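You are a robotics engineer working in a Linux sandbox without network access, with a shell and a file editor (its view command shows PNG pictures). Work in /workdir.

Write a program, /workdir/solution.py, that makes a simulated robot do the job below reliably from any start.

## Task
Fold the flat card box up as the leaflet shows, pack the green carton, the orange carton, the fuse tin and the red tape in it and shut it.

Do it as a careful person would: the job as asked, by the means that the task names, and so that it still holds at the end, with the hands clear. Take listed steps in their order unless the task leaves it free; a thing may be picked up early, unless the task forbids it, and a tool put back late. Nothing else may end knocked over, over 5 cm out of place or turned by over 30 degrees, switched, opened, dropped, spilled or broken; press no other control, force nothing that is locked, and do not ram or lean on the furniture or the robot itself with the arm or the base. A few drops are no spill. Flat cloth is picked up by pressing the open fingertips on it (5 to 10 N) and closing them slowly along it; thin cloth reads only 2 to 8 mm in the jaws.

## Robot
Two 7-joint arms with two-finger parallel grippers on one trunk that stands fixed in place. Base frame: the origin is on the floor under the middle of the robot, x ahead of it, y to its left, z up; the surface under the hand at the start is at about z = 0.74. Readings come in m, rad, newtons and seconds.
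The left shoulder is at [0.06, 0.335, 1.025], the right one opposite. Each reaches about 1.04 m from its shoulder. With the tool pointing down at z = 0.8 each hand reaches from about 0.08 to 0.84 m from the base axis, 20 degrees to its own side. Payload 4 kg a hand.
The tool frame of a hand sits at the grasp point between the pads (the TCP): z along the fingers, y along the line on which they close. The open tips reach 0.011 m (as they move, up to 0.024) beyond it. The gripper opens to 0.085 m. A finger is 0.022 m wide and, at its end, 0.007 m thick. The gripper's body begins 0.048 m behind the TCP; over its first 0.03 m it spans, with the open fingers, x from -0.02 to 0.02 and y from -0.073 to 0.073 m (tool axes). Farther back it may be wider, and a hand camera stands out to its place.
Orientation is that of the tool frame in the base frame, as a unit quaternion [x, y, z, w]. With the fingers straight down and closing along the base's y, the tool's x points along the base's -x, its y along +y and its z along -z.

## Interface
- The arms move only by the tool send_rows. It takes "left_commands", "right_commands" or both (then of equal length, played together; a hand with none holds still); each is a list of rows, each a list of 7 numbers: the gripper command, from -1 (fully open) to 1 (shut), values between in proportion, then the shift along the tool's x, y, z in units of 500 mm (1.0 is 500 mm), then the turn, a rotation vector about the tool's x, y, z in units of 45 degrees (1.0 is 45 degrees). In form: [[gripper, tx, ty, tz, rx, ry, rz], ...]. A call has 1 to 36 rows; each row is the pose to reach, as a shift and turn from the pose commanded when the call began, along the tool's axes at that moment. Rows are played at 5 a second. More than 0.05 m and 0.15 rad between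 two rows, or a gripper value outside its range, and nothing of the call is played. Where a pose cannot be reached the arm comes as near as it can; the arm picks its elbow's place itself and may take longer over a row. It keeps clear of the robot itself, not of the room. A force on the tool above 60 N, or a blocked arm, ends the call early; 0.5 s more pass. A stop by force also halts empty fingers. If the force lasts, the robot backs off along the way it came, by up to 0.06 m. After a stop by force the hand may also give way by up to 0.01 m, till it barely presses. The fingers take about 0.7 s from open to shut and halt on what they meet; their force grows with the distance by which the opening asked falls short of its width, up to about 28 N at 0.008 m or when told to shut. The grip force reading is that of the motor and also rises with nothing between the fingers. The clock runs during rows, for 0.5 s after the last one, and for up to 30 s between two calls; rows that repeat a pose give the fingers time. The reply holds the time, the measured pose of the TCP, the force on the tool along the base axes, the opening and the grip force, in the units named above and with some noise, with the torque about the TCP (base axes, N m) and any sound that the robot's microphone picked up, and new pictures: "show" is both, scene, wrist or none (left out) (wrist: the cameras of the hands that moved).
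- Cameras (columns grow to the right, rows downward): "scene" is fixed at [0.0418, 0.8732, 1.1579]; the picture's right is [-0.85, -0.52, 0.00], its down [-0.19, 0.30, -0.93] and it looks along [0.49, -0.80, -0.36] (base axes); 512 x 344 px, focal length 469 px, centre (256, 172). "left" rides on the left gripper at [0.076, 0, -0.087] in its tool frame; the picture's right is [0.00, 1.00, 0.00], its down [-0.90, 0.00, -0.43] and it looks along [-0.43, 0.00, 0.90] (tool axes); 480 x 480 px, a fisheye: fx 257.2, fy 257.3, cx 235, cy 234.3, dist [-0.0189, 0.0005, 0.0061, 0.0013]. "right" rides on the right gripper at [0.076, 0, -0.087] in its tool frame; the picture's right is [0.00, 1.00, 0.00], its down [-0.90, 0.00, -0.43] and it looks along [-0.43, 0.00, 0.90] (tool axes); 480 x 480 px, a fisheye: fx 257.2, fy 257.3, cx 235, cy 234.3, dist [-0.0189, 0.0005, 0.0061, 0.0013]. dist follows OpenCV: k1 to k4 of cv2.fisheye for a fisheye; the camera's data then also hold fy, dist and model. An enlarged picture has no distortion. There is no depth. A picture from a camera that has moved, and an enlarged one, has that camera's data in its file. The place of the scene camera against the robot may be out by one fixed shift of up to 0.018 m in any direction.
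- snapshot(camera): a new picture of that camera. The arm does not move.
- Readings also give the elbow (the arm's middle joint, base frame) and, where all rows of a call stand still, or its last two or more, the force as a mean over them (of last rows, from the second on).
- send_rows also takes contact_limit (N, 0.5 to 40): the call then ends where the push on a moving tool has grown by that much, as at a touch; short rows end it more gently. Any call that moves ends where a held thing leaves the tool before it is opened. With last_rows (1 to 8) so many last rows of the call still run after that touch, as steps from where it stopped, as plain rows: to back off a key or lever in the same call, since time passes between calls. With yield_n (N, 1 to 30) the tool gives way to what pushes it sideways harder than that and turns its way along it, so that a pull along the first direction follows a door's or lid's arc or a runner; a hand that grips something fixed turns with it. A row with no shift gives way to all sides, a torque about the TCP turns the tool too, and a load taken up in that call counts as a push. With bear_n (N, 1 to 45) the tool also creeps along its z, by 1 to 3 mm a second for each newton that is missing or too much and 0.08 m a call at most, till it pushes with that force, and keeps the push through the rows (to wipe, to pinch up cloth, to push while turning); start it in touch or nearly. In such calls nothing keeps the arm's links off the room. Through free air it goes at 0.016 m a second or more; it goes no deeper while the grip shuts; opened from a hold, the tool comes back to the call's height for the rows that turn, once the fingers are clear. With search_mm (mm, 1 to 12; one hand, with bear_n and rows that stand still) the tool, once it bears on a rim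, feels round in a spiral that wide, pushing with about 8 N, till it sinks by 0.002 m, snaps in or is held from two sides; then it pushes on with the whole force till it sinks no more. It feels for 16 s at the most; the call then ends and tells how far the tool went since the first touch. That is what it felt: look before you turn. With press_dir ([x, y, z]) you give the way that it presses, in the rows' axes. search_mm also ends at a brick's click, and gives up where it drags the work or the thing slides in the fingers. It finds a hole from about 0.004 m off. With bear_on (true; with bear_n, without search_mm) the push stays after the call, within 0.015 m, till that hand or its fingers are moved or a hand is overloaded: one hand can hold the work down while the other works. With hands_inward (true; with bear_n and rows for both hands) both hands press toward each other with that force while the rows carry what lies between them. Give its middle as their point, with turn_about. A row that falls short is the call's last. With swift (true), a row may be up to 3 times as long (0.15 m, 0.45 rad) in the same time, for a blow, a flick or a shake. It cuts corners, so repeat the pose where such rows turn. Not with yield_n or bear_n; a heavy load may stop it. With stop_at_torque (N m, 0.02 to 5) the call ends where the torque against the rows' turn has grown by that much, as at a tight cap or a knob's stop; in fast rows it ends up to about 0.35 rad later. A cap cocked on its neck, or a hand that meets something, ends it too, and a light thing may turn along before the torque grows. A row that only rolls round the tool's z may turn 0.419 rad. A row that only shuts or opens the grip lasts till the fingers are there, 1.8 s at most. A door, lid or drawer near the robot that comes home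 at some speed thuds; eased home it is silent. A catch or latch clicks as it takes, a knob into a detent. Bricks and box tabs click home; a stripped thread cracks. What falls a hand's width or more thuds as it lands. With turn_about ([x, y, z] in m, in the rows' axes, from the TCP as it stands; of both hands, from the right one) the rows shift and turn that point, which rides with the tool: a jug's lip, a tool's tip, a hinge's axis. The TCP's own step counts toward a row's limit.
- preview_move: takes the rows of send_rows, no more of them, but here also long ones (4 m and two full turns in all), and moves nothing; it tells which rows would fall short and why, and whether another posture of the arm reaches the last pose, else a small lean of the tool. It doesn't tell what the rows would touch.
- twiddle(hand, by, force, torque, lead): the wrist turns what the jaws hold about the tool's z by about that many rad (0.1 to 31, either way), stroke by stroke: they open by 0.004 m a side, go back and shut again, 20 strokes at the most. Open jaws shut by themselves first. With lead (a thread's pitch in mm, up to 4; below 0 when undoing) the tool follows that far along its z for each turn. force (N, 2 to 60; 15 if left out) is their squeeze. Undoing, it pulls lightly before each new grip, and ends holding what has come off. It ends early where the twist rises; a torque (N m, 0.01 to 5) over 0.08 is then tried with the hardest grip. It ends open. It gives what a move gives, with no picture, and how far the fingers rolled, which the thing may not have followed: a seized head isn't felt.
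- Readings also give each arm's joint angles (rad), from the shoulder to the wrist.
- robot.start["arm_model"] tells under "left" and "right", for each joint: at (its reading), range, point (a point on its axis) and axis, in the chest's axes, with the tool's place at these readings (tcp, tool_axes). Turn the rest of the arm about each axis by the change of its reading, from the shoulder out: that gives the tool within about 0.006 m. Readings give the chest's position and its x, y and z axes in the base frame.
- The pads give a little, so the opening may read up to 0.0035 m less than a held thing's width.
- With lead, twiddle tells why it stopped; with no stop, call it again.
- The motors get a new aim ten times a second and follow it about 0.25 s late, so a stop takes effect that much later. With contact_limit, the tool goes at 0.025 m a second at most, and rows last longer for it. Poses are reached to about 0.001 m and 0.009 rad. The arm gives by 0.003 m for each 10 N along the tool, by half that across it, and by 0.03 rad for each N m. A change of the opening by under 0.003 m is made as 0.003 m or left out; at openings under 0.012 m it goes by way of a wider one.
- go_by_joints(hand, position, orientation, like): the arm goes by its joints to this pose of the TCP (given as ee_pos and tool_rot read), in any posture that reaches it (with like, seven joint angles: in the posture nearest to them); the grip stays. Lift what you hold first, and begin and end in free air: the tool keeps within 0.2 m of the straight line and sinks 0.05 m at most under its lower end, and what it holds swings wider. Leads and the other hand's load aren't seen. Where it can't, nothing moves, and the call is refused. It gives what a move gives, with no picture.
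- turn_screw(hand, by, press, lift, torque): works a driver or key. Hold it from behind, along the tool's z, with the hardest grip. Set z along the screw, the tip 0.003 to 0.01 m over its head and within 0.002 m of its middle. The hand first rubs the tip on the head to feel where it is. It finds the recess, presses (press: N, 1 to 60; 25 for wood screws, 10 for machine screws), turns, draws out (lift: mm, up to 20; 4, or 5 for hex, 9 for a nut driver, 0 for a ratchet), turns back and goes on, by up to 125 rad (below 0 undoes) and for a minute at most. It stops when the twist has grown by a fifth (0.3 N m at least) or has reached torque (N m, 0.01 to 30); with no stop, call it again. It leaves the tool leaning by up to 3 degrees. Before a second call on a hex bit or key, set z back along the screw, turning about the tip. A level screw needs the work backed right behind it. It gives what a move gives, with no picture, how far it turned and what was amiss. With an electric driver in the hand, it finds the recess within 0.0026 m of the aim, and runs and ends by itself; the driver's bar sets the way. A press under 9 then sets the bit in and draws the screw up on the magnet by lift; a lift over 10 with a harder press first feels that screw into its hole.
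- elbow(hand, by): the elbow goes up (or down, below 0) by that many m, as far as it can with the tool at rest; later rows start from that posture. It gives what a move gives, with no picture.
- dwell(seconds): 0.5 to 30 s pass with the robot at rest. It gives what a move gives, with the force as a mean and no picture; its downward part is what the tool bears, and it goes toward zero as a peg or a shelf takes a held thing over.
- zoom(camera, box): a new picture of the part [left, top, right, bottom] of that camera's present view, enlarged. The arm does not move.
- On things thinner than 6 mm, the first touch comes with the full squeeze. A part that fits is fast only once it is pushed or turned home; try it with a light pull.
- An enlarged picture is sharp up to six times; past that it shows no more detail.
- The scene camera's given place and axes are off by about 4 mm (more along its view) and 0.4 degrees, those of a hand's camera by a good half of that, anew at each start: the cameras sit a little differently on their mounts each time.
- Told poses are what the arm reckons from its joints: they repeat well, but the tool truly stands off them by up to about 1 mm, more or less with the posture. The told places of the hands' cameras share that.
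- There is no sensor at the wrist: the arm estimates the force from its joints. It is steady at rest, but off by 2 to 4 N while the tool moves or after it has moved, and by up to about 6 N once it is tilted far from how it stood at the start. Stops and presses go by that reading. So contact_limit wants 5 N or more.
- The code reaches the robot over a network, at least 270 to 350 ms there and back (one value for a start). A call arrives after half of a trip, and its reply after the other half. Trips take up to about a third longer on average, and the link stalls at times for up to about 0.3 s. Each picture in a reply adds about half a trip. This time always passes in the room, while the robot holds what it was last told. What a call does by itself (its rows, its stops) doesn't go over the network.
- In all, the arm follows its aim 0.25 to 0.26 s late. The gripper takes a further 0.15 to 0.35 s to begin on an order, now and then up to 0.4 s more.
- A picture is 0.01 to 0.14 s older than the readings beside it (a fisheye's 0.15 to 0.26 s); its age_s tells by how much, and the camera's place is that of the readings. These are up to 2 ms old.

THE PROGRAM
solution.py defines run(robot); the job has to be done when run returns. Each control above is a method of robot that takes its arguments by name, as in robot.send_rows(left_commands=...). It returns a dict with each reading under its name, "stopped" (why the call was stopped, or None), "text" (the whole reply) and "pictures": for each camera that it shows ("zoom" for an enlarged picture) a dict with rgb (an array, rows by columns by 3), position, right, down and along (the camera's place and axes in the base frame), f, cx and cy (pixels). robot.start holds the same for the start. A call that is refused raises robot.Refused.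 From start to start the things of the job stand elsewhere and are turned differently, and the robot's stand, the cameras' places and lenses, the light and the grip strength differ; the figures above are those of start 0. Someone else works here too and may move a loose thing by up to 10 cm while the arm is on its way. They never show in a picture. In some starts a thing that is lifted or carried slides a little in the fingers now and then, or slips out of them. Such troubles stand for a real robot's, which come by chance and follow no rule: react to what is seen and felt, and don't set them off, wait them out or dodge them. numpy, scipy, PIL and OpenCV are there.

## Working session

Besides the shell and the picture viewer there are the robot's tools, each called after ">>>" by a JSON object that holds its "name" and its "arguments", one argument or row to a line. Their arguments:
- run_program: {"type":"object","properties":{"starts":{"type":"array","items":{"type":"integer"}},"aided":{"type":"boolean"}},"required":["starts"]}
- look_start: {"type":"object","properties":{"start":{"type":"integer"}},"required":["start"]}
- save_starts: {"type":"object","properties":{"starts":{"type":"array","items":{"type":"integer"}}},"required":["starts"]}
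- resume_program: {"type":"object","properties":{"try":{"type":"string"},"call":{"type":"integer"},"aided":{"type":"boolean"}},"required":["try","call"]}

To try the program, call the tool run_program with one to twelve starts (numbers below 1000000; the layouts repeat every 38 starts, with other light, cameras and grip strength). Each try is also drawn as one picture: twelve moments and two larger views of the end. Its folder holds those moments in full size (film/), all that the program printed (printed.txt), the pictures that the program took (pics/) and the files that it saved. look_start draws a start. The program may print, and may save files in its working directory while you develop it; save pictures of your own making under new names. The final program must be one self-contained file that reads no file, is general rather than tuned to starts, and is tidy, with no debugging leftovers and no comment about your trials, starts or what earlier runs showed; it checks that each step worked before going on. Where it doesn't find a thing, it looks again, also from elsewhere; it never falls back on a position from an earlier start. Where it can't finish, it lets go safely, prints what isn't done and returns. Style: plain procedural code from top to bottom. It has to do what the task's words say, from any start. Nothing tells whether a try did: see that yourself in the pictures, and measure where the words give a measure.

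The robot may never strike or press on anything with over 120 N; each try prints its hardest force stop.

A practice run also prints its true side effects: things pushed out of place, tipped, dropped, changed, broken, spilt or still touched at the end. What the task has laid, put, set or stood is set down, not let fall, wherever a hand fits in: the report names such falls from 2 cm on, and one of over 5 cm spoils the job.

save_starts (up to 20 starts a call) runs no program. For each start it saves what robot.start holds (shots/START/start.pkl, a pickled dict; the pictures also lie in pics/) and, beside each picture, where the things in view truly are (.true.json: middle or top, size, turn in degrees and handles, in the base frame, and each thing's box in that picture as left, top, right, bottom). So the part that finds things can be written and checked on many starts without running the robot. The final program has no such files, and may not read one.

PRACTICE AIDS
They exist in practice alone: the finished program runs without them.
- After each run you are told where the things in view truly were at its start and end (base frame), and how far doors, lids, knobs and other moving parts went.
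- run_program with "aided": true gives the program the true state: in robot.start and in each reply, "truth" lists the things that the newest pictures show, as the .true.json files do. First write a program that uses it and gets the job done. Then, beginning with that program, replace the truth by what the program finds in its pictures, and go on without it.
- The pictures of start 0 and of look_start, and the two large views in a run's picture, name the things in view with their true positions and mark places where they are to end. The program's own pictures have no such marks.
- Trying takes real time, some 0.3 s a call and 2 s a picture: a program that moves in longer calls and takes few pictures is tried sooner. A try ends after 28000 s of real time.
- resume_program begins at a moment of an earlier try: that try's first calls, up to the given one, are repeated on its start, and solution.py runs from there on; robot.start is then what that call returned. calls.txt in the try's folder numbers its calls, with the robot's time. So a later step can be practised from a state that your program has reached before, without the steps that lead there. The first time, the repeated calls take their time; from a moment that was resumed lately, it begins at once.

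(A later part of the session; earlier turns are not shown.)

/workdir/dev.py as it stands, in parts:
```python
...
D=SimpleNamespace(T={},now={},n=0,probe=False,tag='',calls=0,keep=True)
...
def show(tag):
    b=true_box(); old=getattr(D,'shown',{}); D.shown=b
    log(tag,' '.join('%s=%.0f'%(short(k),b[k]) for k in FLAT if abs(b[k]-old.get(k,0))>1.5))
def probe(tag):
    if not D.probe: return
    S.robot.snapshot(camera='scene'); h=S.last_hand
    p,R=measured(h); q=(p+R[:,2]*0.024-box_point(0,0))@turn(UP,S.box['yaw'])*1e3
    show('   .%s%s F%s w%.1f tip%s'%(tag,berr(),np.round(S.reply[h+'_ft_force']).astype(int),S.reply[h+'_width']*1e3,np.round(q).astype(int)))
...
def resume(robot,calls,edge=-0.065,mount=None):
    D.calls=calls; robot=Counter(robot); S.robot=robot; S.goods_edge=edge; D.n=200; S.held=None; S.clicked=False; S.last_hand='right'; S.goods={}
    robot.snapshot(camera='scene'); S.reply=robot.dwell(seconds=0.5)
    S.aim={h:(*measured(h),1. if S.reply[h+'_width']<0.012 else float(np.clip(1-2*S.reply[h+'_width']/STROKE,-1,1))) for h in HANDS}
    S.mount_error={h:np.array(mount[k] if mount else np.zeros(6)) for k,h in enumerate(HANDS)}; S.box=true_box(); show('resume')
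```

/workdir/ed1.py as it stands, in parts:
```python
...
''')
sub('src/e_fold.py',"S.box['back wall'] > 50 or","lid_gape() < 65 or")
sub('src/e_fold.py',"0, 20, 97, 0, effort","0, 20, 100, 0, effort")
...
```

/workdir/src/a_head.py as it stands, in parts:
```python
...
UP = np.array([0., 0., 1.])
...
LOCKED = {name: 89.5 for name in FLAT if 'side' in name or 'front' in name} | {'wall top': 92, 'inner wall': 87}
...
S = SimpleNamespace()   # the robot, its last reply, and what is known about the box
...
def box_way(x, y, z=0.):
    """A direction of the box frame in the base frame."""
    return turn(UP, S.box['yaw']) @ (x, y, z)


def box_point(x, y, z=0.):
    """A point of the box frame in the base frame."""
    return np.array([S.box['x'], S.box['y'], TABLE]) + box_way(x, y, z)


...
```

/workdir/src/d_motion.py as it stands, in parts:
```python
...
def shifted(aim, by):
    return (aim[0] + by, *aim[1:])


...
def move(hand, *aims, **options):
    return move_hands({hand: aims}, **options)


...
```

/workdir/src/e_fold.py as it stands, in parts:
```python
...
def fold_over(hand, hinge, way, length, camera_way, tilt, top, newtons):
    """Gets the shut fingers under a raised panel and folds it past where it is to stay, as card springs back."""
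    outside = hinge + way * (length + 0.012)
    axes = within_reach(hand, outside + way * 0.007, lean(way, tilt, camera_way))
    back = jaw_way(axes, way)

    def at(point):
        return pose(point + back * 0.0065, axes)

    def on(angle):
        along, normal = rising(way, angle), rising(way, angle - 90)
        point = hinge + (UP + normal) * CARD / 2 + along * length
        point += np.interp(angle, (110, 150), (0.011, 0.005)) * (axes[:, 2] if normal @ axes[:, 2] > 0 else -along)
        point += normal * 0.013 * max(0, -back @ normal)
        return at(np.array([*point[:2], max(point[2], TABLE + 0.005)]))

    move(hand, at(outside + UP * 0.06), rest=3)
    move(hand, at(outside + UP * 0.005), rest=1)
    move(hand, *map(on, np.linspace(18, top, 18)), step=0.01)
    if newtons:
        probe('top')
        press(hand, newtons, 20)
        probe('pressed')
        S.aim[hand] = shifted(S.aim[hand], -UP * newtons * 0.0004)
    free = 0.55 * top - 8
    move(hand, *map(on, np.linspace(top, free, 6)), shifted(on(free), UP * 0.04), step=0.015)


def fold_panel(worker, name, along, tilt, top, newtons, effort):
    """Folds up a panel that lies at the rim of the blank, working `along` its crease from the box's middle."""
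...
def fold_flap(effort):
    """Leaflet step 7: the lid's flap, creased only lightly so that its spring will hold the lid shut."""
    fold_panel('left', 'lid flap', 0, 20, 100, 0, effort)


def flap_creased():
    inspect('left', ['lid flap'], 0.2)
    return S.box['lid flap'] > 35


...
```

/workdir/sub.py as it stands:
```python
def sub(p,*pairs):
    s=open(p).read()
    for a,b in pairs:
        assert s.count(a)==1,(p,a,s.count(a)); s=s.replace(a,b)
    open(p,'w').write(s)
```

>>> {"name": "resume_program", "arguments": {
  "try": "080_start2110",
  "call": 262,
  "aided": true
}}

```text
start 2110: the program ran to its end; ended at 631 s after 3 calls; force stops 0; side effects: spares lid is still touched; spares flap is still touched; picture: runs/082_start2110/film.png
truly, at the start (base frame, m): flat card box middle [0.432, 0.115, 0.741], turned 5.0 degrees; green carton middle [0.381, -0.144, 0.765], turned 44.0 degrees; flat card box inside top [0.432, 0.117, 0.743], turned 5.0 degrees; orange carton middle [0.439, -0.204, 0.763], turned 44.0 degrees; fuse tin middle [0.296, -0.225, 0.761], turned -46.0 degrees; red tape middle [0.355, -0.285, 0.76], turned -46.0 degrees; flat card box right side middle [0.55, 0.125, 0.741], turned to 0.0 degrees (shut 90.0, open 0.0); flat card box right front ear middle [0.559, 0.019, 0.741], turned to -0.0 degrees (shut 90.0, open 0.0); flat card box front wall middle [0.441, 0.011, 0.741], turned to -0.0 degrees (shut 90.0, open 0.0); flat card box wall top middle [0.443, -0.014, 0.741], turned to -0.0 degrees (shut 90.0, open 0.0); flat card box right back ear middle [0.541, 0.229, 0.741], turned to 0.0 degrees (shut 90.0, open 0.0); flat card box inner wall middle [0.445, -0.04, 0.741], turned to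 0.0 degrees (shut 90.0, open 0.0); flat card box back wall middle [0.423, 0.219, 0.741], turned to -0.0 degrees (shut 90.0, open 0.0); small goods board middle [0.365, -0.217, 0.745], turned -46.0 degrees; flat card box left side middle [0.313, 0.105, 0.741], turned to 0.0 degrees (shut 90.0, open 0.0); flat card box left front ear middle [0.322, -0.001, 0.741], turned to -0.0 degrees (shut 90.0, open 0.0)
truly, at the end (base frame, m): flat card box middle [0.514, 0.057, 0.742], turned 1.0 degrees; green carton middle [0.381, -0.144, 0.765], turned 44.0 degrees; flat card box inside top [0.514, 0.059, 0.743], turned 1.0 degrees; orange carton middle [0.439, -0.204, 0.763], turned 44.0 degrees; fuse tin middle [0.296, -0.225, 0.761], turned -46.0 degrees; red tape middle [0.355, -0.285, 0.76], turned -46.0 degrees; flat card box lid flap middle [0.512, 0.339, 0.76], turned to 84.7 degrees (shut 90.0, open 0.0); flat card box lid middle [0.512, 0.261, 0.741], turned to 0.0 degrees (shut 90.0, open 0.0); flat card box back wall middle [0.513, 0.162, 0.741], turned to -0.0 degrees (shut 90.0, open 0.0); flat card box right lid wing middle [0.602, 0.264, 0.758], turned to 98.7 degrees (shut 90.0, open 0.0); flat card box left lid wing middle [0.423, 0.263, 0.758], turned to 99.0 degrees (shut 90.0, open 0.0); flat card box right back ear middle [0.585, 0.134, 0.764], turned to 94.7 degrees (shut 90.0, open 0.0); flat card box left back ear middle [0.442, 0.132, 0.764], turned to 95.7 degrees (shut 90.0, open 0.0); flat card box right side middle [0.611, 0.058, 0.764], turned to 89.5 degrees (shut 90.0, open 0.0); flat card box left side middle [0.418, 0.057, 0.764], turned to 89.5 degrees (shut 90.0, open 0.0); flat card box inner wall middle [0.515, -0.017, 0.764], turned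 to 86.2 degrees (shut 90.0, open 0.0)
truly, parts that move: flat card box right side turns from 90 (shut) to 0 (open) degrees: 0 at the start, 0 to 89.5 on the way, 89.5 at the end; flat card box right front ear turns from 90 (shut) to 0 (open) degrees: -0 at the start, -0 to -0 on the way, -0 at the end; flat card box front wall turns from 90 (shut) to 0 (open) degrees: -0 at the start, -0 to -0 on the way, -0 at the end; flat card box wall top turns from 90 (shut) to 0 (open) degrees: -0 at the start, -0 to 92.9 on the way, 92.9 at the end; flat card box right back ear turns from 90 (shut) to 0 (open) degrees: 0 at the start, 0 to 94.7 on the way, 94.7 at the end; flat card box inner wall turns from 90 (shut) to 0 (open) degrees: 0 at the start, 0 to 86.2 on the way, 86.2 at the end; flat card box back wall turns from 90 (shut) to 0 (open) degrees: -0 at the start, -0 to -0 on the way, -0 at the end; flat card box left side turns from 90 (shut) to 0 (open) degrees: 0 at the start, 0 to 89.5 on the way, 89.5 at the end
```

```bash
cd /workdir; cat runs/082_start2110/log.txt | cut -c1-200; python3 - <<'E'
from PIL import Image
import glob
f=sorted(glob.glob('runs/082_start2110/pics/*scene.png'))[-1]
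Image.open(f).crop((90,110,330,290)).resize((960,720),Image.LANCZOS).save('m782.png')
E
```

```text
None clock: 628.1
left_ee_pos: [0.512, 0.3547, 0.7926]
left_tool_rot: [0.985, 0.005, 0.003, 0.173]
left_ft_force: [-2.2, 5.5, 10.9]
left_torque: [0.19, 0.47, -0.06]
left_width: 0.0
left_finger_force: 18.5
left_joint angles: [-0.33, 0.74, -0.072, 1.772, -0.421, 0.768, 0.59]
left_elbow: [0.326, 0.427, 1.336]
right_ee_pos: [0.5135, 0.2266, 0.7687]
right_tool_rot: [-0.687, 0.69, 0.153, 0.165]
right_ft_force: [-0.5, -3.2, 27.1]
right_still pressing with: 27
right_torque: [-0.21, -0.26, -0.21]
right_width: 0.0
right_finger_force: 12.2
right_joint angles: [1.119, 1.169, 0.838, 1.192, -1.365, 1.051, -1.587]
right_elbow: [0.2369, 0.0172, 1.185]
left joints allow a turn about the tool's z of: [3.84, -4.189
resume IW=86 LF=84 LS=90 LBE=96 LLW=99 RS=90 RBE=95 RLW=99
   .tope(0.0,0.0,0.0) F[-2  4 10] w0.0 tip[  3 288  30] 
```

View /workdir/m782.png

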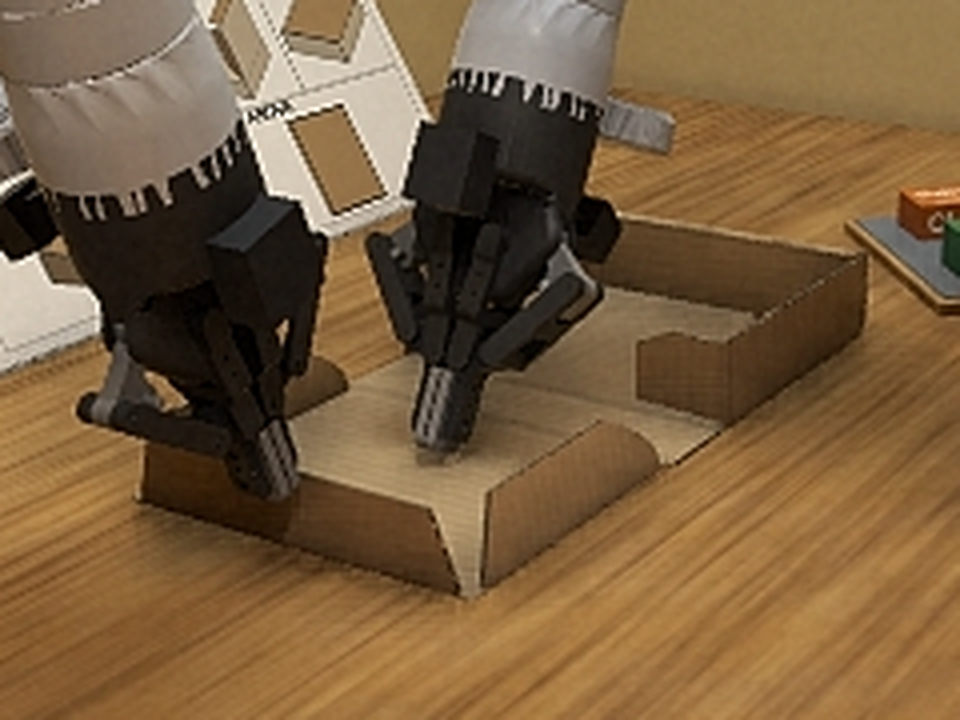

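```bash
cd /workdir; cat > ed6.py <<'E'
from sub import sub
sub('src/e_fold.py',('''        S.aim[hand] = shifted(S.aim[hand], -UP * newtons * 0.0004)
''','''        S.aim[hand] = shifted(S.aim[hand], -UP * newtons * 0.0004)
    else:
        # The fingers may have stuck high on the edge; a second sweep, begun clear of it, reaches the full angle.
        move(hand, *map(on, (*np.linspace(top, 25, 8), *np.linspace(25, top, 14))), step=0.01, rest=1)
        probe('swept')
'''),("0, 20, 100, 0, effort","0, 20, 103, 0, effort"),("S.box['lid flap'] > 35","S.box['lid flap'] > 44"))
E
python3 ed6.py
cat > x9.py <<'E'
def run(robot):
    resume(robot,262,-0.07,[[1.9, -2.5, 6.9, -0.1, 0.3, -0.1],[-2.1, 0.5, -1.0, -0.0, 0.1, -0.1]])
    S.box.update(LOCKED); S.last_hand='left'; D.probe=True
    real=move; n=[0]
    def skip(hand,*a,**k):
        n[0]+=1
        if n[0]>3: return real(hand,*a,**k)
    globals()['move']=skip
    fold_over('left',box_point(0,0.2796),box_way(0,1),0.0367,box_way(1,0),20,103,0)
    probe('free')
    flap_creased()
    show('end')
E
./mk.sh dev.py x9.py
```

```text
1481 solution.py
```

>>> {"name": "resume_program", "arguments": {
  "try": "080_start2110",
  "call": 262,
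  "aided": true
}}

```text
start 2110: the program ran to its end; ended at 648 s after 10 calls; force stops 0; side effects: none; picture: runs/083_start2110/film.png
truly, at the start (base frame, m): flat card box middle [0.432, 0.115, 0.741], turned 5.0 degrees; green carton middle [0.381, -0.144, 0.765], turned 44.0 degrees; flat card box inside top [0.432, 0.117, 0.743], turned 5.0 degrees; orange carton middle [0.439, -0.204, 0.763], turned 44.0 degrees; fuse tin middle [0.296, -0.225, 0.761], turned -46.0 degrees; red tape middle [0.355, -0.285, 0.76], turned -46.0 degrees; flat card box right side middle [0.55, 0.125, 0.741], turned to 0.0 degrees (shut 90.0, open 0.0); flat card box right front ear middle [0.559, 0.019, 0.741], turned to -0.0 degrees (shut 90.0, open 0.0); flat card box front wall middle [0.441, 0.011, 0.741], turned to -0.0 degrees (shut 90.0, open 0.0); flat card box wall top middle [0.443, -0.014, 0.741], turned to -0.0 degrees (shut 90.0, open 0.0); flat card box right back ear middle [0.541, 0.229, 0.741], turned to 0.0 degrees (shut 90.0, open 0.0); flat card box inner wall middle [0.445, -0.04, 0.741], turned to 0.0 degrees (shut 90.0, open 0.0); flat card box back wall middle [0.423, 0.219, 0.741], turned to -0.0 degrees (shut 90.0, open 0.0); small goods board middle [0.365, -0.217, 0.745], turned -46.0 degrees; flat card box left side middle [0.313, 0.105, 0.741], turned to 0.0 degrees (shut 90.0, open 0.0); flat card box left front ear middle [0.322, -0.001, 0.741], turned to -0.0 degrees (shut 90.0, open 0.0)
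truly, at the end (base frame, m): flat card box middle [0.513, 0.056, 0.742], turned 1.0 degrees; green carton middle [0.381, -0.144, 0.765], turned 44.0 degrees; flat card box inside top [0.513, 0.058, 0.743], turned 1.0 degrees; orange carton middle [0.439, -0.204, 0.763], turned 44.0 degrees; fuse tin middle [0.296, -0.225, 0.761], turned -46.0 degrees; red tape middle [0.355, -0.285, 0.76], turned -46.0 degrees; flat card box lid middle [0.51, 0.259, 0.741], turned to 0.0 degrees (shut 90.0, open 0.0); flat card box back wall middle [0.511, 0.16, 0.742], turned to -0.0 degrees (shut 90.0, open 0.0); flat card box right lid wing middle [0.599, 0.263, 0.759], turned to 98.7 degrees (shut 90.0, open 0.0); flat card box left lid wing middle [0.421, 0.261, 0.759], turned to 99.0 degrees (shut 90.0, open 0.0); flat card box right back ear middle [0.583, 0.133, 0.764], turned to 94.7 degrees (shut 90.0, open 0.0); flat card box left back ear middle [0.44, 0.131, 0.764], turned to 95.7 degrees (shut 90.0, open 0.0); flat card box lid flap middle [0.509, 0.346, 0.756], turned to 53.8 degrees (shut 90.0, open 0.0); flat card box right side middle [0.609, 0.057, 0.764], turned to 89.5 degrees (shut 90.0, open 0.0); flat card box left side middle [0.416, 0.055, 0.764], turned to 89.5 degrees (shut 90.0, open 0.0); small goods board middle [0.365, -0.217, 0.745], turned -46.0 degrees
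truly, parts that move: flat card box right side turns from 90 (shut) to 0 (open) degrees: 0 at the start, 0 to 89.5 on the way, 89.5 at the end; flat card box right front ear turns from 90 (shut) to 0 (open) degrees: -0 at the start, -0 to -0 on the way, -0 at the end; flat card box front wall turns from 90 (shut) to 0 (open) degrees: -0 at the start, -0 to -0 on the way, -0 at the end; flat card box wall top turns from 90 (shut) to 0 (open) degrees: -0 at the start, -0 to 92.9 on the way, 92.9 at the end; flat card box right back ear turns from 90 (shut) to 0 (open) degrees: 0 at the start, 0 to 94.7 on the way, 94.7 at the end; flat card box inner wall turns from 90 (shut) to 0 (open) degrees: 0 at the start, 0 to 86.2 on the way, 86.2 at the end; flat card box back wall turns from 90 (shut) to 0 (open) degrees: -0 at the start, -0 to -0 on the way, -0 at the end; flat card box left side turns from 90 (shut) to 0 (open) degrees: 0 at the start, 0 to 89.5 on the way, 89.5 at the end
```

```bash
cd /workdir; cat runs/083_start2110/log.txt | cut -c1-200; grep '^cal' runs/080_start2801/log.txt; for f in runs/06[36]_start*/log.txt runs/080_start*/log.txt; do awk -v f=$f '/^[a-z]/{step=$1" "$2} /NOT DONE/{if(step~/fold_(side|wing|flap)|crease/) s=s" ["step"]"} END{if(s) print f,s}' $f; done
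```

```text
resume IW=86 LF=84 LS=90 LBE=96 LLW=99 RS=90 RBE=95 RLW=99
   .swepte(0.0,0.0,0.0) F[ 2  1 17] w0.0 tip[  3 278  29] LF=104
   .freee(0.0,0.0,0.0) F[ 1  0 -1] w0.0 tip[ -1 304  50] LF=54
  look201 l 0.86 e(-1.6,1.2,-0.4)  LF60/54
end WT=93
cal True e(-0.3,-0.4,-0.1) [-1.9, -1.9, 3.1, -0.1, 0.2, -0.2] [-1.7, -0.6, 0.2, -0.2, 0.2, -0.2]
runs/063_start18/log.txt  [fold_side left]
runs/063_start20/log.txt  [fold_side right]
runs/063_start21/log.txt  [fold_side left]
runs/063_start23/log.txt  [fold_side right]
runs/063_start26/log.txt  [fold_side right]
runs/063_start28/log.txt  [fold_side right]
runs/063_start52/log.txt  [fold_side right] [fold_wing left] [fold_wing right]
runs/066_start3/log.txt  [fold_side right] [crease_front call]
runs/066_start31/log.txt  [fold_wing left]
runs/066_start34/log.txt  [fold_side left] [fold_side left]
runs/066_start7/log.txt  [fold_side left]
runs/080_start2110/log.txt  [fold_side right]
runs/080_start2345/log.txt  [fold_side left]
runs/080_start2801/log.txt  [fold_side left] [fold_side left] [fold_side left] [fold_side left]
runs/080_start770/log.txt  [fold_side right]
runs/080_start871/log.txt  [fold_side left]
```

```bash
cd /workdir; ls; cat final.sh mk.sh brief.sh; wc -l src/*.py
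```

```text
__pycache__
brief.sh
crop.py
dev.py
dev_truth.py
e.py
ed1.py
ed2.py
ed3.py
ed4.py
ed5.py
ed6.py
final.sh
goods_res.pkl
goods_set.pkl
last.sh
lg.sh
lib0.py
lib1.py
m.png
m770.png
m770b.png
m775.png
m782.png
mk.sh
mont.py
o17.png
o22.png
ops1.py
ops2.py
p_exp.py
p_shut.py
pics
prog.py
rs.sh
runs
shots
sol_040.py
solution.py
solution_run069.py
src
src_040
src_045
src_056
src_062
src_066
src_bak1
src_final
start0
sub.py
t1.py
t10.py
t11.py
t12.py
t13.py
t14.py
t15.py
t16.py
t17.py
t18.py
t19.py
t2.py
t20.py
t21.py
t22.pkl
t22.py
t3.py
t4.py
t5.py
t6.py
t7.py
t8.py
t9.py
tab.py
v1.py
v2.py
v3.py
vt.py
x1.py
x2.py
x3.py
x4.py
x5.py
x6.py
x7.py
x8.py
x9.py
x_res.py
#!/bin/bash
cd /workdir; cat src/*.py | grep -v "^ *probe(" > solution.py; python3 -m py_compile solution.py && wc -l solution.py; awk 'length>120{print "long",NR}' solution.py
#!/bin/bash
cd /workdir; cat src/*.py "$@" > solution.py; python3 -m py_compile solution.py && wc -l solution.py
#!/bin/bash
# troubles and end state of each start of a run
for d in /workdir/runs/$1_start*; do echo "== ${d##*_}: $(cat $d/printed.txt | tail -1)"; awk '/^[a-z]/{step=$1" "$2} /FAILED|NOT DONE|NOT SEEN|elbow|tilt/{print "  ["step"]"substr($0,2,110)} /^end/{print "  "$0}' $d/log.txt | head -${2:-12}; done
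  132 src/a_head.py
  326 src/b_vision.py
  277 src/d_motion.py
  379 src/e_fold.py
  188 src/f_pack.py
   75 src/g_run.py
 1377 total
```

```bash
cd /workdir; cat src/a_head.py src/d_motion.py
```

```text
"""Folds a flat card box, packs four goods in it and shuts it.

Box frame: origin on the table under the middle of the box's floor, X across the box,
Y from the front wall toward the lid, Z up. Lengths are in metres, angles in degrees.
"""
import re
from types import SimpleNamespace

import cv2
import numpy as np
from scipy.ndimage import gaussian_filter1d, map_coordinates
from scipy.spatial.transform import Rotation

HANDS = ('left', 'right')
OWN_SIDE = {'left': np.array([0., 1., 0.]), 'right': np.array([0., -1., 0.])}
UP = np.array([0., 0., 1.])
SHOULDER = {hand: np.array([0.06, 0., 1.025]) + 0.335 * side for hand, side in OWN_SIDE.items()}
WRIST = 0.334           # from the shut fingertips to the middle of the wrist
REACH = (0.27, 0.7)     # from the shoulder to the middle of the wrist, at the least and at the most
STROKE = 0.085          # widest opening of the jaws
WORK_X = 0.52           # how far ahead of the robot the box is folded
OVER_LID = 0.26         # height at which a hand clears the lid while it stands upright
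TABLE = 0.74
CARD = 0.0027           # thickness of the card
SQUEEZE = 0.0035        # by how much the opening asked falls short of the width of the goods


def strip(near, far, half_near, half_far):
    return [(-half_near, near), (half_near, near), (half_far, far), (-half_far, far)]


# Panel: (panel it hangs on, way it points when flat, place of its crease along that way,
# outline in the flat blank, beginning with the crease).
PANELS = {
    'floor': (None, (0, 1), 0., strip(-0.0815, 0.0815, 0.0965, 0.0965)),
    'front wall': ('floor', (0, -1), 0.0815, strip(-0.0815, -0.1266, 0.0995, 0.0995)),
    'wall top': ('front wall', (0, -1), 0.1266, strip(-0.1266, -0.1335, 0.0955, 0.0955)),
    'inner wall': ('wall top', (0, -1), 0.1335, strip(-0.1335, -0.1768, 0.0932, 0.0908)),
    'back wall': ('floor', (0, 1), 0.0815, strip(0.0815, 0.1263, 0.0995, 0.0995)),
    'lid': ('back wall', (0, 1), 0.1263, strip(0.1263, 0.2796, 0.0925, 0.0925)),
    'lid flap': ('lid', (0, 1), 0.2796, strip(0.2796, 0.3163, 0.087, 0.076)),
}
SIDES = {'left': -1, 'right': 1}
ENDS = {'front': -1, 'back': 1}
for side, sign in SIDES.items():
    for name, parent, way, crease, outline in (
            ('side', 'floor', (sign, 0), 0.0965,
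             [(0.0965, -0.0785), (0.0965, 0.0785), (0.1413, 0.0785), (0.1413, -0.0785)]),
            ('front ear', side + ' side', (0, -1), 0.0785,
             [(0.1002, -0.0785), (0.1397, -0.0785), (0.1397, -0.1165), (0.1292, -0.1367), (0.1002, -0.1367)]),
            ('back ear', side + ' side', (0, 1), 0.0785,
             [(0.1002, 0.0785), (0.1397, 0.0785), (0.1397, 0.1105), (0.1292, 0.131), (0.1002, 0.131)]),
            ('lid wing', 'lid', (sign, 0), 0.0925,
             [(0.0925, 0.133), (0.0925, 0.273), (0.1287, 0.259), (0.1287, 0.174), (0.118, 0.152), (0.106, 0.139)])):
        PANELS[f'{side} {name}'] = (parent, way, crease, [(sign * x, y) for x, y in outline])
FLAT = dict.fromkeys(list(PANELS)[1:], 0)
LOCKED = {name: 89.5 for name in FLAT if 'side' in name or 'front' in name} | {'wall top': 92, 'inner wall': 87}
SHUT = {'back wall': 87, 'lid': 93, 'lid flap': 90}

# For each of the goods: its size, its place in the box, its hue less that of the table's wood,
# the saturation from which that hue counts, and how pale it may be against the wood (the tin's base is bare metal).
GOODS = {
    'green carton': dict(size=(0.066, 0.038, 0.028), place=(-0.041, 0.032), hue=(35, 150), vivid=0.1, pale=0.47),
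    'orange carton': dict(size=(0.06, 0.04, 0.024), place=(0.041, 0.032), hue=(-18, -4), vivid=0.2, pale=0.47),
    'fuse tin': dict(size=(0.045, 0.045, 0.02), place=(-0.04, -0.029), hue=(165, 220), vivid=0.18, pale=0.9),
    'red tape': dict(size=(0.052, 0.052, 0.019), place=(0.038, -0.029), hue=(-42, -17), vivid=0.25, pale=0.47),
}
FAINT, CLEAR = 0.37, 0.6    # scores of a match that needs a second look and of one that does not

S = SimpleNamespace()   # the robot, its last reply, and what is known about the box


class Failed(Exception):
    """A step that could not be done."""


def require(condition, trouble):
    if not condition:
        raise Failed(trouble)


# ---------------------------------------------------------------- geometry

def unit(v):
    return np.asarray(v, float) / np.linalg.norm(v)


def turn(axis, angle):
    return Rotation.from_rotvec(unit(axis) * np.radians(angle)).as_matrix()


def cos(angle):
    return np.cos(np.radians(angle))


def sin(angle):
    return np.sin(np.radians(angle))


def level(angle):
    return np.array([cos(angle), sin(angle), 0.])


def rising(way, angle):
    """The level direction `way`, raised by `angle`."""
    return way * cos(angle) + UP * sin(angle)


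def box_way(x, y, z=0.):
    """A direction of the box frame in the base frame."""
    return turn(UP, S.box['yaw']) @ (x, y, z)


def box_point(x, y, z=0.):
    """A point of the box frame in the base frame."""
    return np.array([S.box['x'], S.box['y'], TABLE]) + box_way(x, y, z)


def panel_frames(box):
    """For each panel, the rotation and shift that take the flat blank to where the panel is."""
    frames = {}
    for name, (parent, (x, y), crease, _) in PANELS.items():
        if parent is None:
            frames[name] = turn(UP, box['yaw']), np.array([box['x'], box['y'], TABLE + CARD / 2])
        elif box[name] == 0:
            frames[name] = frames[parent]
        else:
            rotation, shift = frames[parent]
            fold, hinge = turn((y, -x, 0), box[name]), np.array([x, y, 0]) * crease
            frames[name] = rotation @ fold, shift + rotation @ (hinge - fold @ hinge)
    return frames



# ---------------------------------------------------------------- motion

def measured(hand):
    return np.array(S.reply[hand + '_ee_pos']), Rotation.from_quat(S.reply[hand + '_tool_rot']).as_matrix()


def other(hand):
    return HANDS[hand == 'left']


def lean(toward, angle, camera_way):
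    """Tool axes with the fingers down, the wrist leant toward a level direction and the camera on one side."""
    z = -rising(unit(toward), 90 - angle)
    x = unit(camera_way - z * (camera_way @ z))
    return np.column_stack([x, np.cross(z, x), z])


def jaw_way(axes, toward):
    """The line on which the jaws close, pointing roughly this way."""
    return axes[:, 1] * np.sign(axes[:, 1] @ toward)


def pose(point, axes, opening=0., squeeze=False):
    """The hand's aim (TCP, axes, grip) that has the middle between the fingertips at a point."""
    beyond = np.sqrt(0.0575 ** 2 - (opening / 2 - 0.0055) ** 2) - 0.0332
    return point - axes[:, 2] * beyond, axes, 1. if squeeze else 1 - 2 * opening / STROKE


def shifted(aim, by):
    return (aim[0] + by, *aim[1:])


def within_reach(hand, point, axes):
    """These tool axes, leant toward or away from the shoulder as far as it takes to reach a point."""
    for _ in range(25):
        span = point - axes[:, 2] * WRIST - SHOULDER[hand]
        too_far = np.linalg.norm(span) - np.clip(np.linalg.norm(span), *REACH)
        axes = turn(np.cross(span, UP), np.sign(too_far)) @ axes
    return axes


def blend(a, b, share):
    swing = Rotation.from_matrix(a[1].T @ b[1]).as_rotvec()
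    return a[0] + (b[0] - a[0]) * share, a[1] @ Rotation.from_rotvec(swing * share).as_matrix(), b[2]


def row_for(start, aim):
    swing = Rotation.from_matrix(start[1].T @ aim[1]).as_rotvec()
    return [float(v) for v in (aim[2], *(aim[0] - start[0]) @ start[1] / 0.5, *swing / (np.pi / 4))]


def move_hands(paths, step=0.04, swing=0.13, rest=0, carrying=False, **options):
    """Moves hands through lists of aims of equal length. Tells whether a touch ended the move."""
    rows, S.last_hand = [{hand: S.aim[hand] for hand in paths}], list(paths)[-1]
    for aims in zip(*paths.values()):
        start, aims = rows[-1], dict(zip(paths, aims))
        count = max(max(np.linalg.norm(aim[0] - start[hand][0]) / step,
                        Rotation.from_matrix(start[hand][1].T @ aim[1]).magnitude() / swing)
                    for hand, aim in aims.items())
        rows += [{hand: blend(start[hand], aim, share) for hand, aim in aims.items()}
                 for share in np.linspace(0, 1, int(count) + 2)[1:]]
    rows = rows[1:] + rows[-1:] * rest
    while rows:
        commands = {hand + '_commands': [row_for(S.aim[hand], row[hand]) for row in rows[:36]] for hand in paths}
        S.reply = S.robot.send_rows(**commands, **options)
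        stopped, text = S.reply['stopped'] or '', S.reply['text']
        at_row = re.search(r'row (\d+)', stopped)
        played = min(int(at_row.group(1)) if at_row else 36, len(rows))
        S.aim.update(rows[played - 1])
        rows, S.clicked = rows[played:], S.clicked or 'click' in text
        shortfalls = [float(gap) for gap in re.findall(r'short by ([\d.]+) m', text)]
        if stopped or shortfalls or 'bear_n' in options:
            for hand in paths:
                settle(hand)
        require(max(shortfalls, default=0) < 0.015, 'a pose is out of reach')
        if 'left the tool' in stopped:
            if carrying:
                raise Failed('the thing slipped out of the fingers')
        elif stopped:
            if 'contact_limit' in options:
                return True
            raise Failed(stopped)
    return False


def move(hand, *aims, **options):
    return move_hands({hand: aims}, **options)


def press(hand, newtons, rows, aside=0., **options):
    """Presses straight down from where the hand is."""
    aim = shifted(S.aim[hand], aside)
    move(hand, aim, rest=rows, bear_n=newtons, press_dir=list(-UP @ aim[1]), **options)


def settle(hand):
    """In free air: takes the hand's measured pose as the one that its next rows start from."""
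    S.aim[hand] = (*measured(hand), S.aim[hand][2])


def rise(hand, height, **options):
    gap = TABLE + height - S.aim[hand][0][2]
    if gap > 0.003:
        move(hand, shifted(S.aim[hand], UP * gap), rest=1, **options)
        settle(hand)


def heading(way):
    return np.degrees(np.arctan2(way[1], way[0]))


def roll_to(hand, aim):
    """The turn about the vertical that brings a hand to an aim and leaves its last joint far from its stops."""
    def twist(point, axes, grip):
        return heading(axes[:, 0]) - heading(point - axes[:, 2] * WRIST - SHOULDER[hand])

    joint = -OWN_SIDE[hand][1] * np.degrees(S.reply[hand + '_joint angles'][6])
    turns = np.round((joint + twist(*aim) - twist(*S.aim[hand])) / 360)
    return heading(aim[1][:, 0]) - heading(S.aim[hand][1][:, 0]) - 360 * turns


def lid_gape():
    return 180 - S.box['back wall'] - S.box['lid']


def travel(goals, height=0.13, **options):
    """Takes hands up, then across to above their goals, rolling the way that their wrists allow."""
    paths = {}
    if S.box and 20 < lid_gape() < 120:
        height = max(height, OVER_LID)
    for hand, (point, axes, grip) in goals.items():
        rise(hand, height, **options)
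        roll = roll_to(hand, (point, axes, grip))
        above = np.array([*point[:2], max(point[2], TABLE + height)])
        ways = [(blend(S.aim[hand], (above, turn(UP, -roll) @ axes, grip), share), share)
                for share in (0.25, 0.5, 0.75, 1)]
        paths[hand] = [(aim[0], turn(UP, roll * share) @ aim[1], grip) for aim, share in ways]
    move_hands(paths, rest=1, **options)
    for hand in goals:
        settle(hand)


def set_jaws(hand, opening):
    move(hand, (*S.aim[hand][:2], 1 - 2 * opening / STROKE), rest=4)


def tuck_elbow():
    """Swings the right elbow inward, since the room's wall is close on that side. The hand must be in free air."""
    joints = S.reply['right_joint angles']
    if joints[2] < 0.3:
        try:
            S.reply = S.robot.go_by_joints(
                hand='right', position=S.reply['right_ee_pos'], orientation=S.reply['right_tool_rot'],
                like=[1., 0.6, 0.9, 1.5, -0.4, 1.3, joints[6]])
        except S.robot.Refused:
            S.reply = S.robot.elbow(hand='right', by=0.2)
        settle('right')


def overhead(hand, spot, roll=None):
    """The aim from which a hand's camera looks down on the table under a spot."""
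    way = OWN_SIDE[hand] if roll is None else level(roll)
    point = spot - way * 0.035
    return pose(point, within_reach(hand, point, lean(way, 0, way)), STROKE)


def parked(hand, y):
    """Where a hand waits while the other works at this y."""
    y = max(y + OWN_SIDE[hand][1] * 0.33, min(-0.3, y - 0.27))
    return pose(np.array([0.45, y, TABLE + 0.24]), lean(OWN_SIDE[hand], 5, OWN_SIDE[hand]), STROKE)


def hover(hand, spot, roll=None, height=0.13):
    """Takes a hand's camera over a spot; the other hand goes out of the way."""
    y = S.box['y'] if S.box else spot[1]
    travel({other(hand): parked(other(hand), y), hand: overhead(hand, spot, roll)}, height)
    tuck_elbow()


# ---------------------------------------------------------------- looking

def take_view(hand):
    return make_view(hand, S.robot.snapshot(camera=hand)['pictures'][hand])


def find_blank(views):
    """Whether these pictures show the flat blank anywhere on the table."""
    box = refine(search({**FLAT, 'x': 0.5, 'y': 0.08, 'yaw': 0}, views, 0.26), views)
    found = max(support(box, view) for view in views) > 0.5
    S.box = box if found else None
    return found


def calibrate():
    """Looks at the blank with each camera turned four ways, to learn how the cameras sit on their mounts."""
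    views = []
    for hand, y, order in (('left', max(S.box['y'], 0), 1), ('right', min(S.box['y'], 0.1), -1)):
        for roll, height in ((270, 0.2), (330, 0.12), (390, 0.2), (450, 0.12))[::order]:
            hover(hand, np.array([np.clip(S.box['x'], 0.42, 0.54), y, TABLE + height]), roll, 0.1)
            views.append(take_view(hand))
    S.box = refine(S.box, views, calibrate=True)
    return min(support(S.box, view) for view in views) > 0.6


def survey():
    """Finds the blank and the goods."""
    for spot in (None, (0.48, 0.1), (0.45, 0.25), (0.5, -0.05)):
        S.box, S.mount_error = None, {hand: np.zeros(6) for hand in HANDS}
        if spot:
            hover('left', np.array([*spot, TABLE + 0.27]))
        views = [take_view('left')] if spot else [make_view(hand, S.robot.start['pictures'][hand]) for hand in HANDS]
        if find_blank(views) and calibrate():
            break
    else:
        raise Failed('the flat box is not to be seen')
    note_goods(make_view('right', S.robot.start['pictures']['right']))
    for name in GOODS:
        if name not in S.goods:
            find_good(name)
    S.goods_edge = max(good.foot[1] for good in S.goods.values()) + 0.07


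def look_at_box(hand, panels=()):
    """Finds the box in a new picture, and how these panels are folded. Gives the picture, or None if it fails."""
    view = take_view(hand)
    box, sure = fit_box(S.box, view, panels)
    if sure < 0.7:
        moved, sure_moved = fit_box(search(S.box, [view], 0.2), view, panels)
        if sure_moved > max(sure + 0.1, 0.55):
            box, sure = moved, sure_moved
    if sure < 0.45:
        return None
    S.box = {**box, 'yaw': (box['yaw'] + 180) % 360 - 180}
    return view


def box_stayed(hand):
    """Takes a last look before a hand goes down, and tells whether the box is still where it was."""
    before = S.box
    require(look_at_box(hand), 'the box is not where it was')
    gap = np.hypot(S.box['x'] - before['x'], S.box['y'] - before['y']) + abs(S.box['yaw'] - before['yaw']) / 600
    if gap < 0.01:
        S.box = {**before, 'x': (before['x'] + S.box['x']) / 2, 'y': (before['y'] + S.box['y']) / 2}
    return gap < 0.01


def inspect(hand, panels=(), y=0., height=0.13):
    """Looks at the box from above; from higher up and with the other camera if need be."""
    for hand, height in ((hand, height), (hand, 0.25), (other(hand), 0.25)):
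        hover(hand, box_point(0, y, height + 0.02), height=min(height, 0.2))
        view = look_at_box(hand, panels)
        if view:
            return view
    raise Failed('the box is not to be seen')


def note_goods(view):
    """Notes the goods that a picture shows and gives their names. Faint ones count only where last seen."""
    seen = {name: good for name, good in spot_goods(view).items() if good.score > CLEAR
            or name in S.goods and np.linalg.norm((good.foot - S.goods[name].foot)[:2]) < 0.015}
    S.goods.update(seen)
    return set(seen)


def find_good(name):
    """Looks for one of the goods from place after place until it shows clearly, and notes the best match."""
    y, matches = min(S.box['y'], 0.1), []
    for x, y, roll in ((0.45, y - 0.22, 360), (0.52, y - 0.03, 270), (0.4, -0.3, 420), (0.56, -0.25, 300),
                       (0.38, y, 330), (0.58, y, 390)):
        hover('right', np.array([x, y, TABLE + 0.2]), roll)
        matches += [good for key, good in spot_goods(take_view('right')).items() if key == name]
        if matches and matches[-1].score > CLEAR:
            break
    require(matches, f'the {name} is not to be seen')
    S.goods[name] = max(matches, key=lambda good: good.score)
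```

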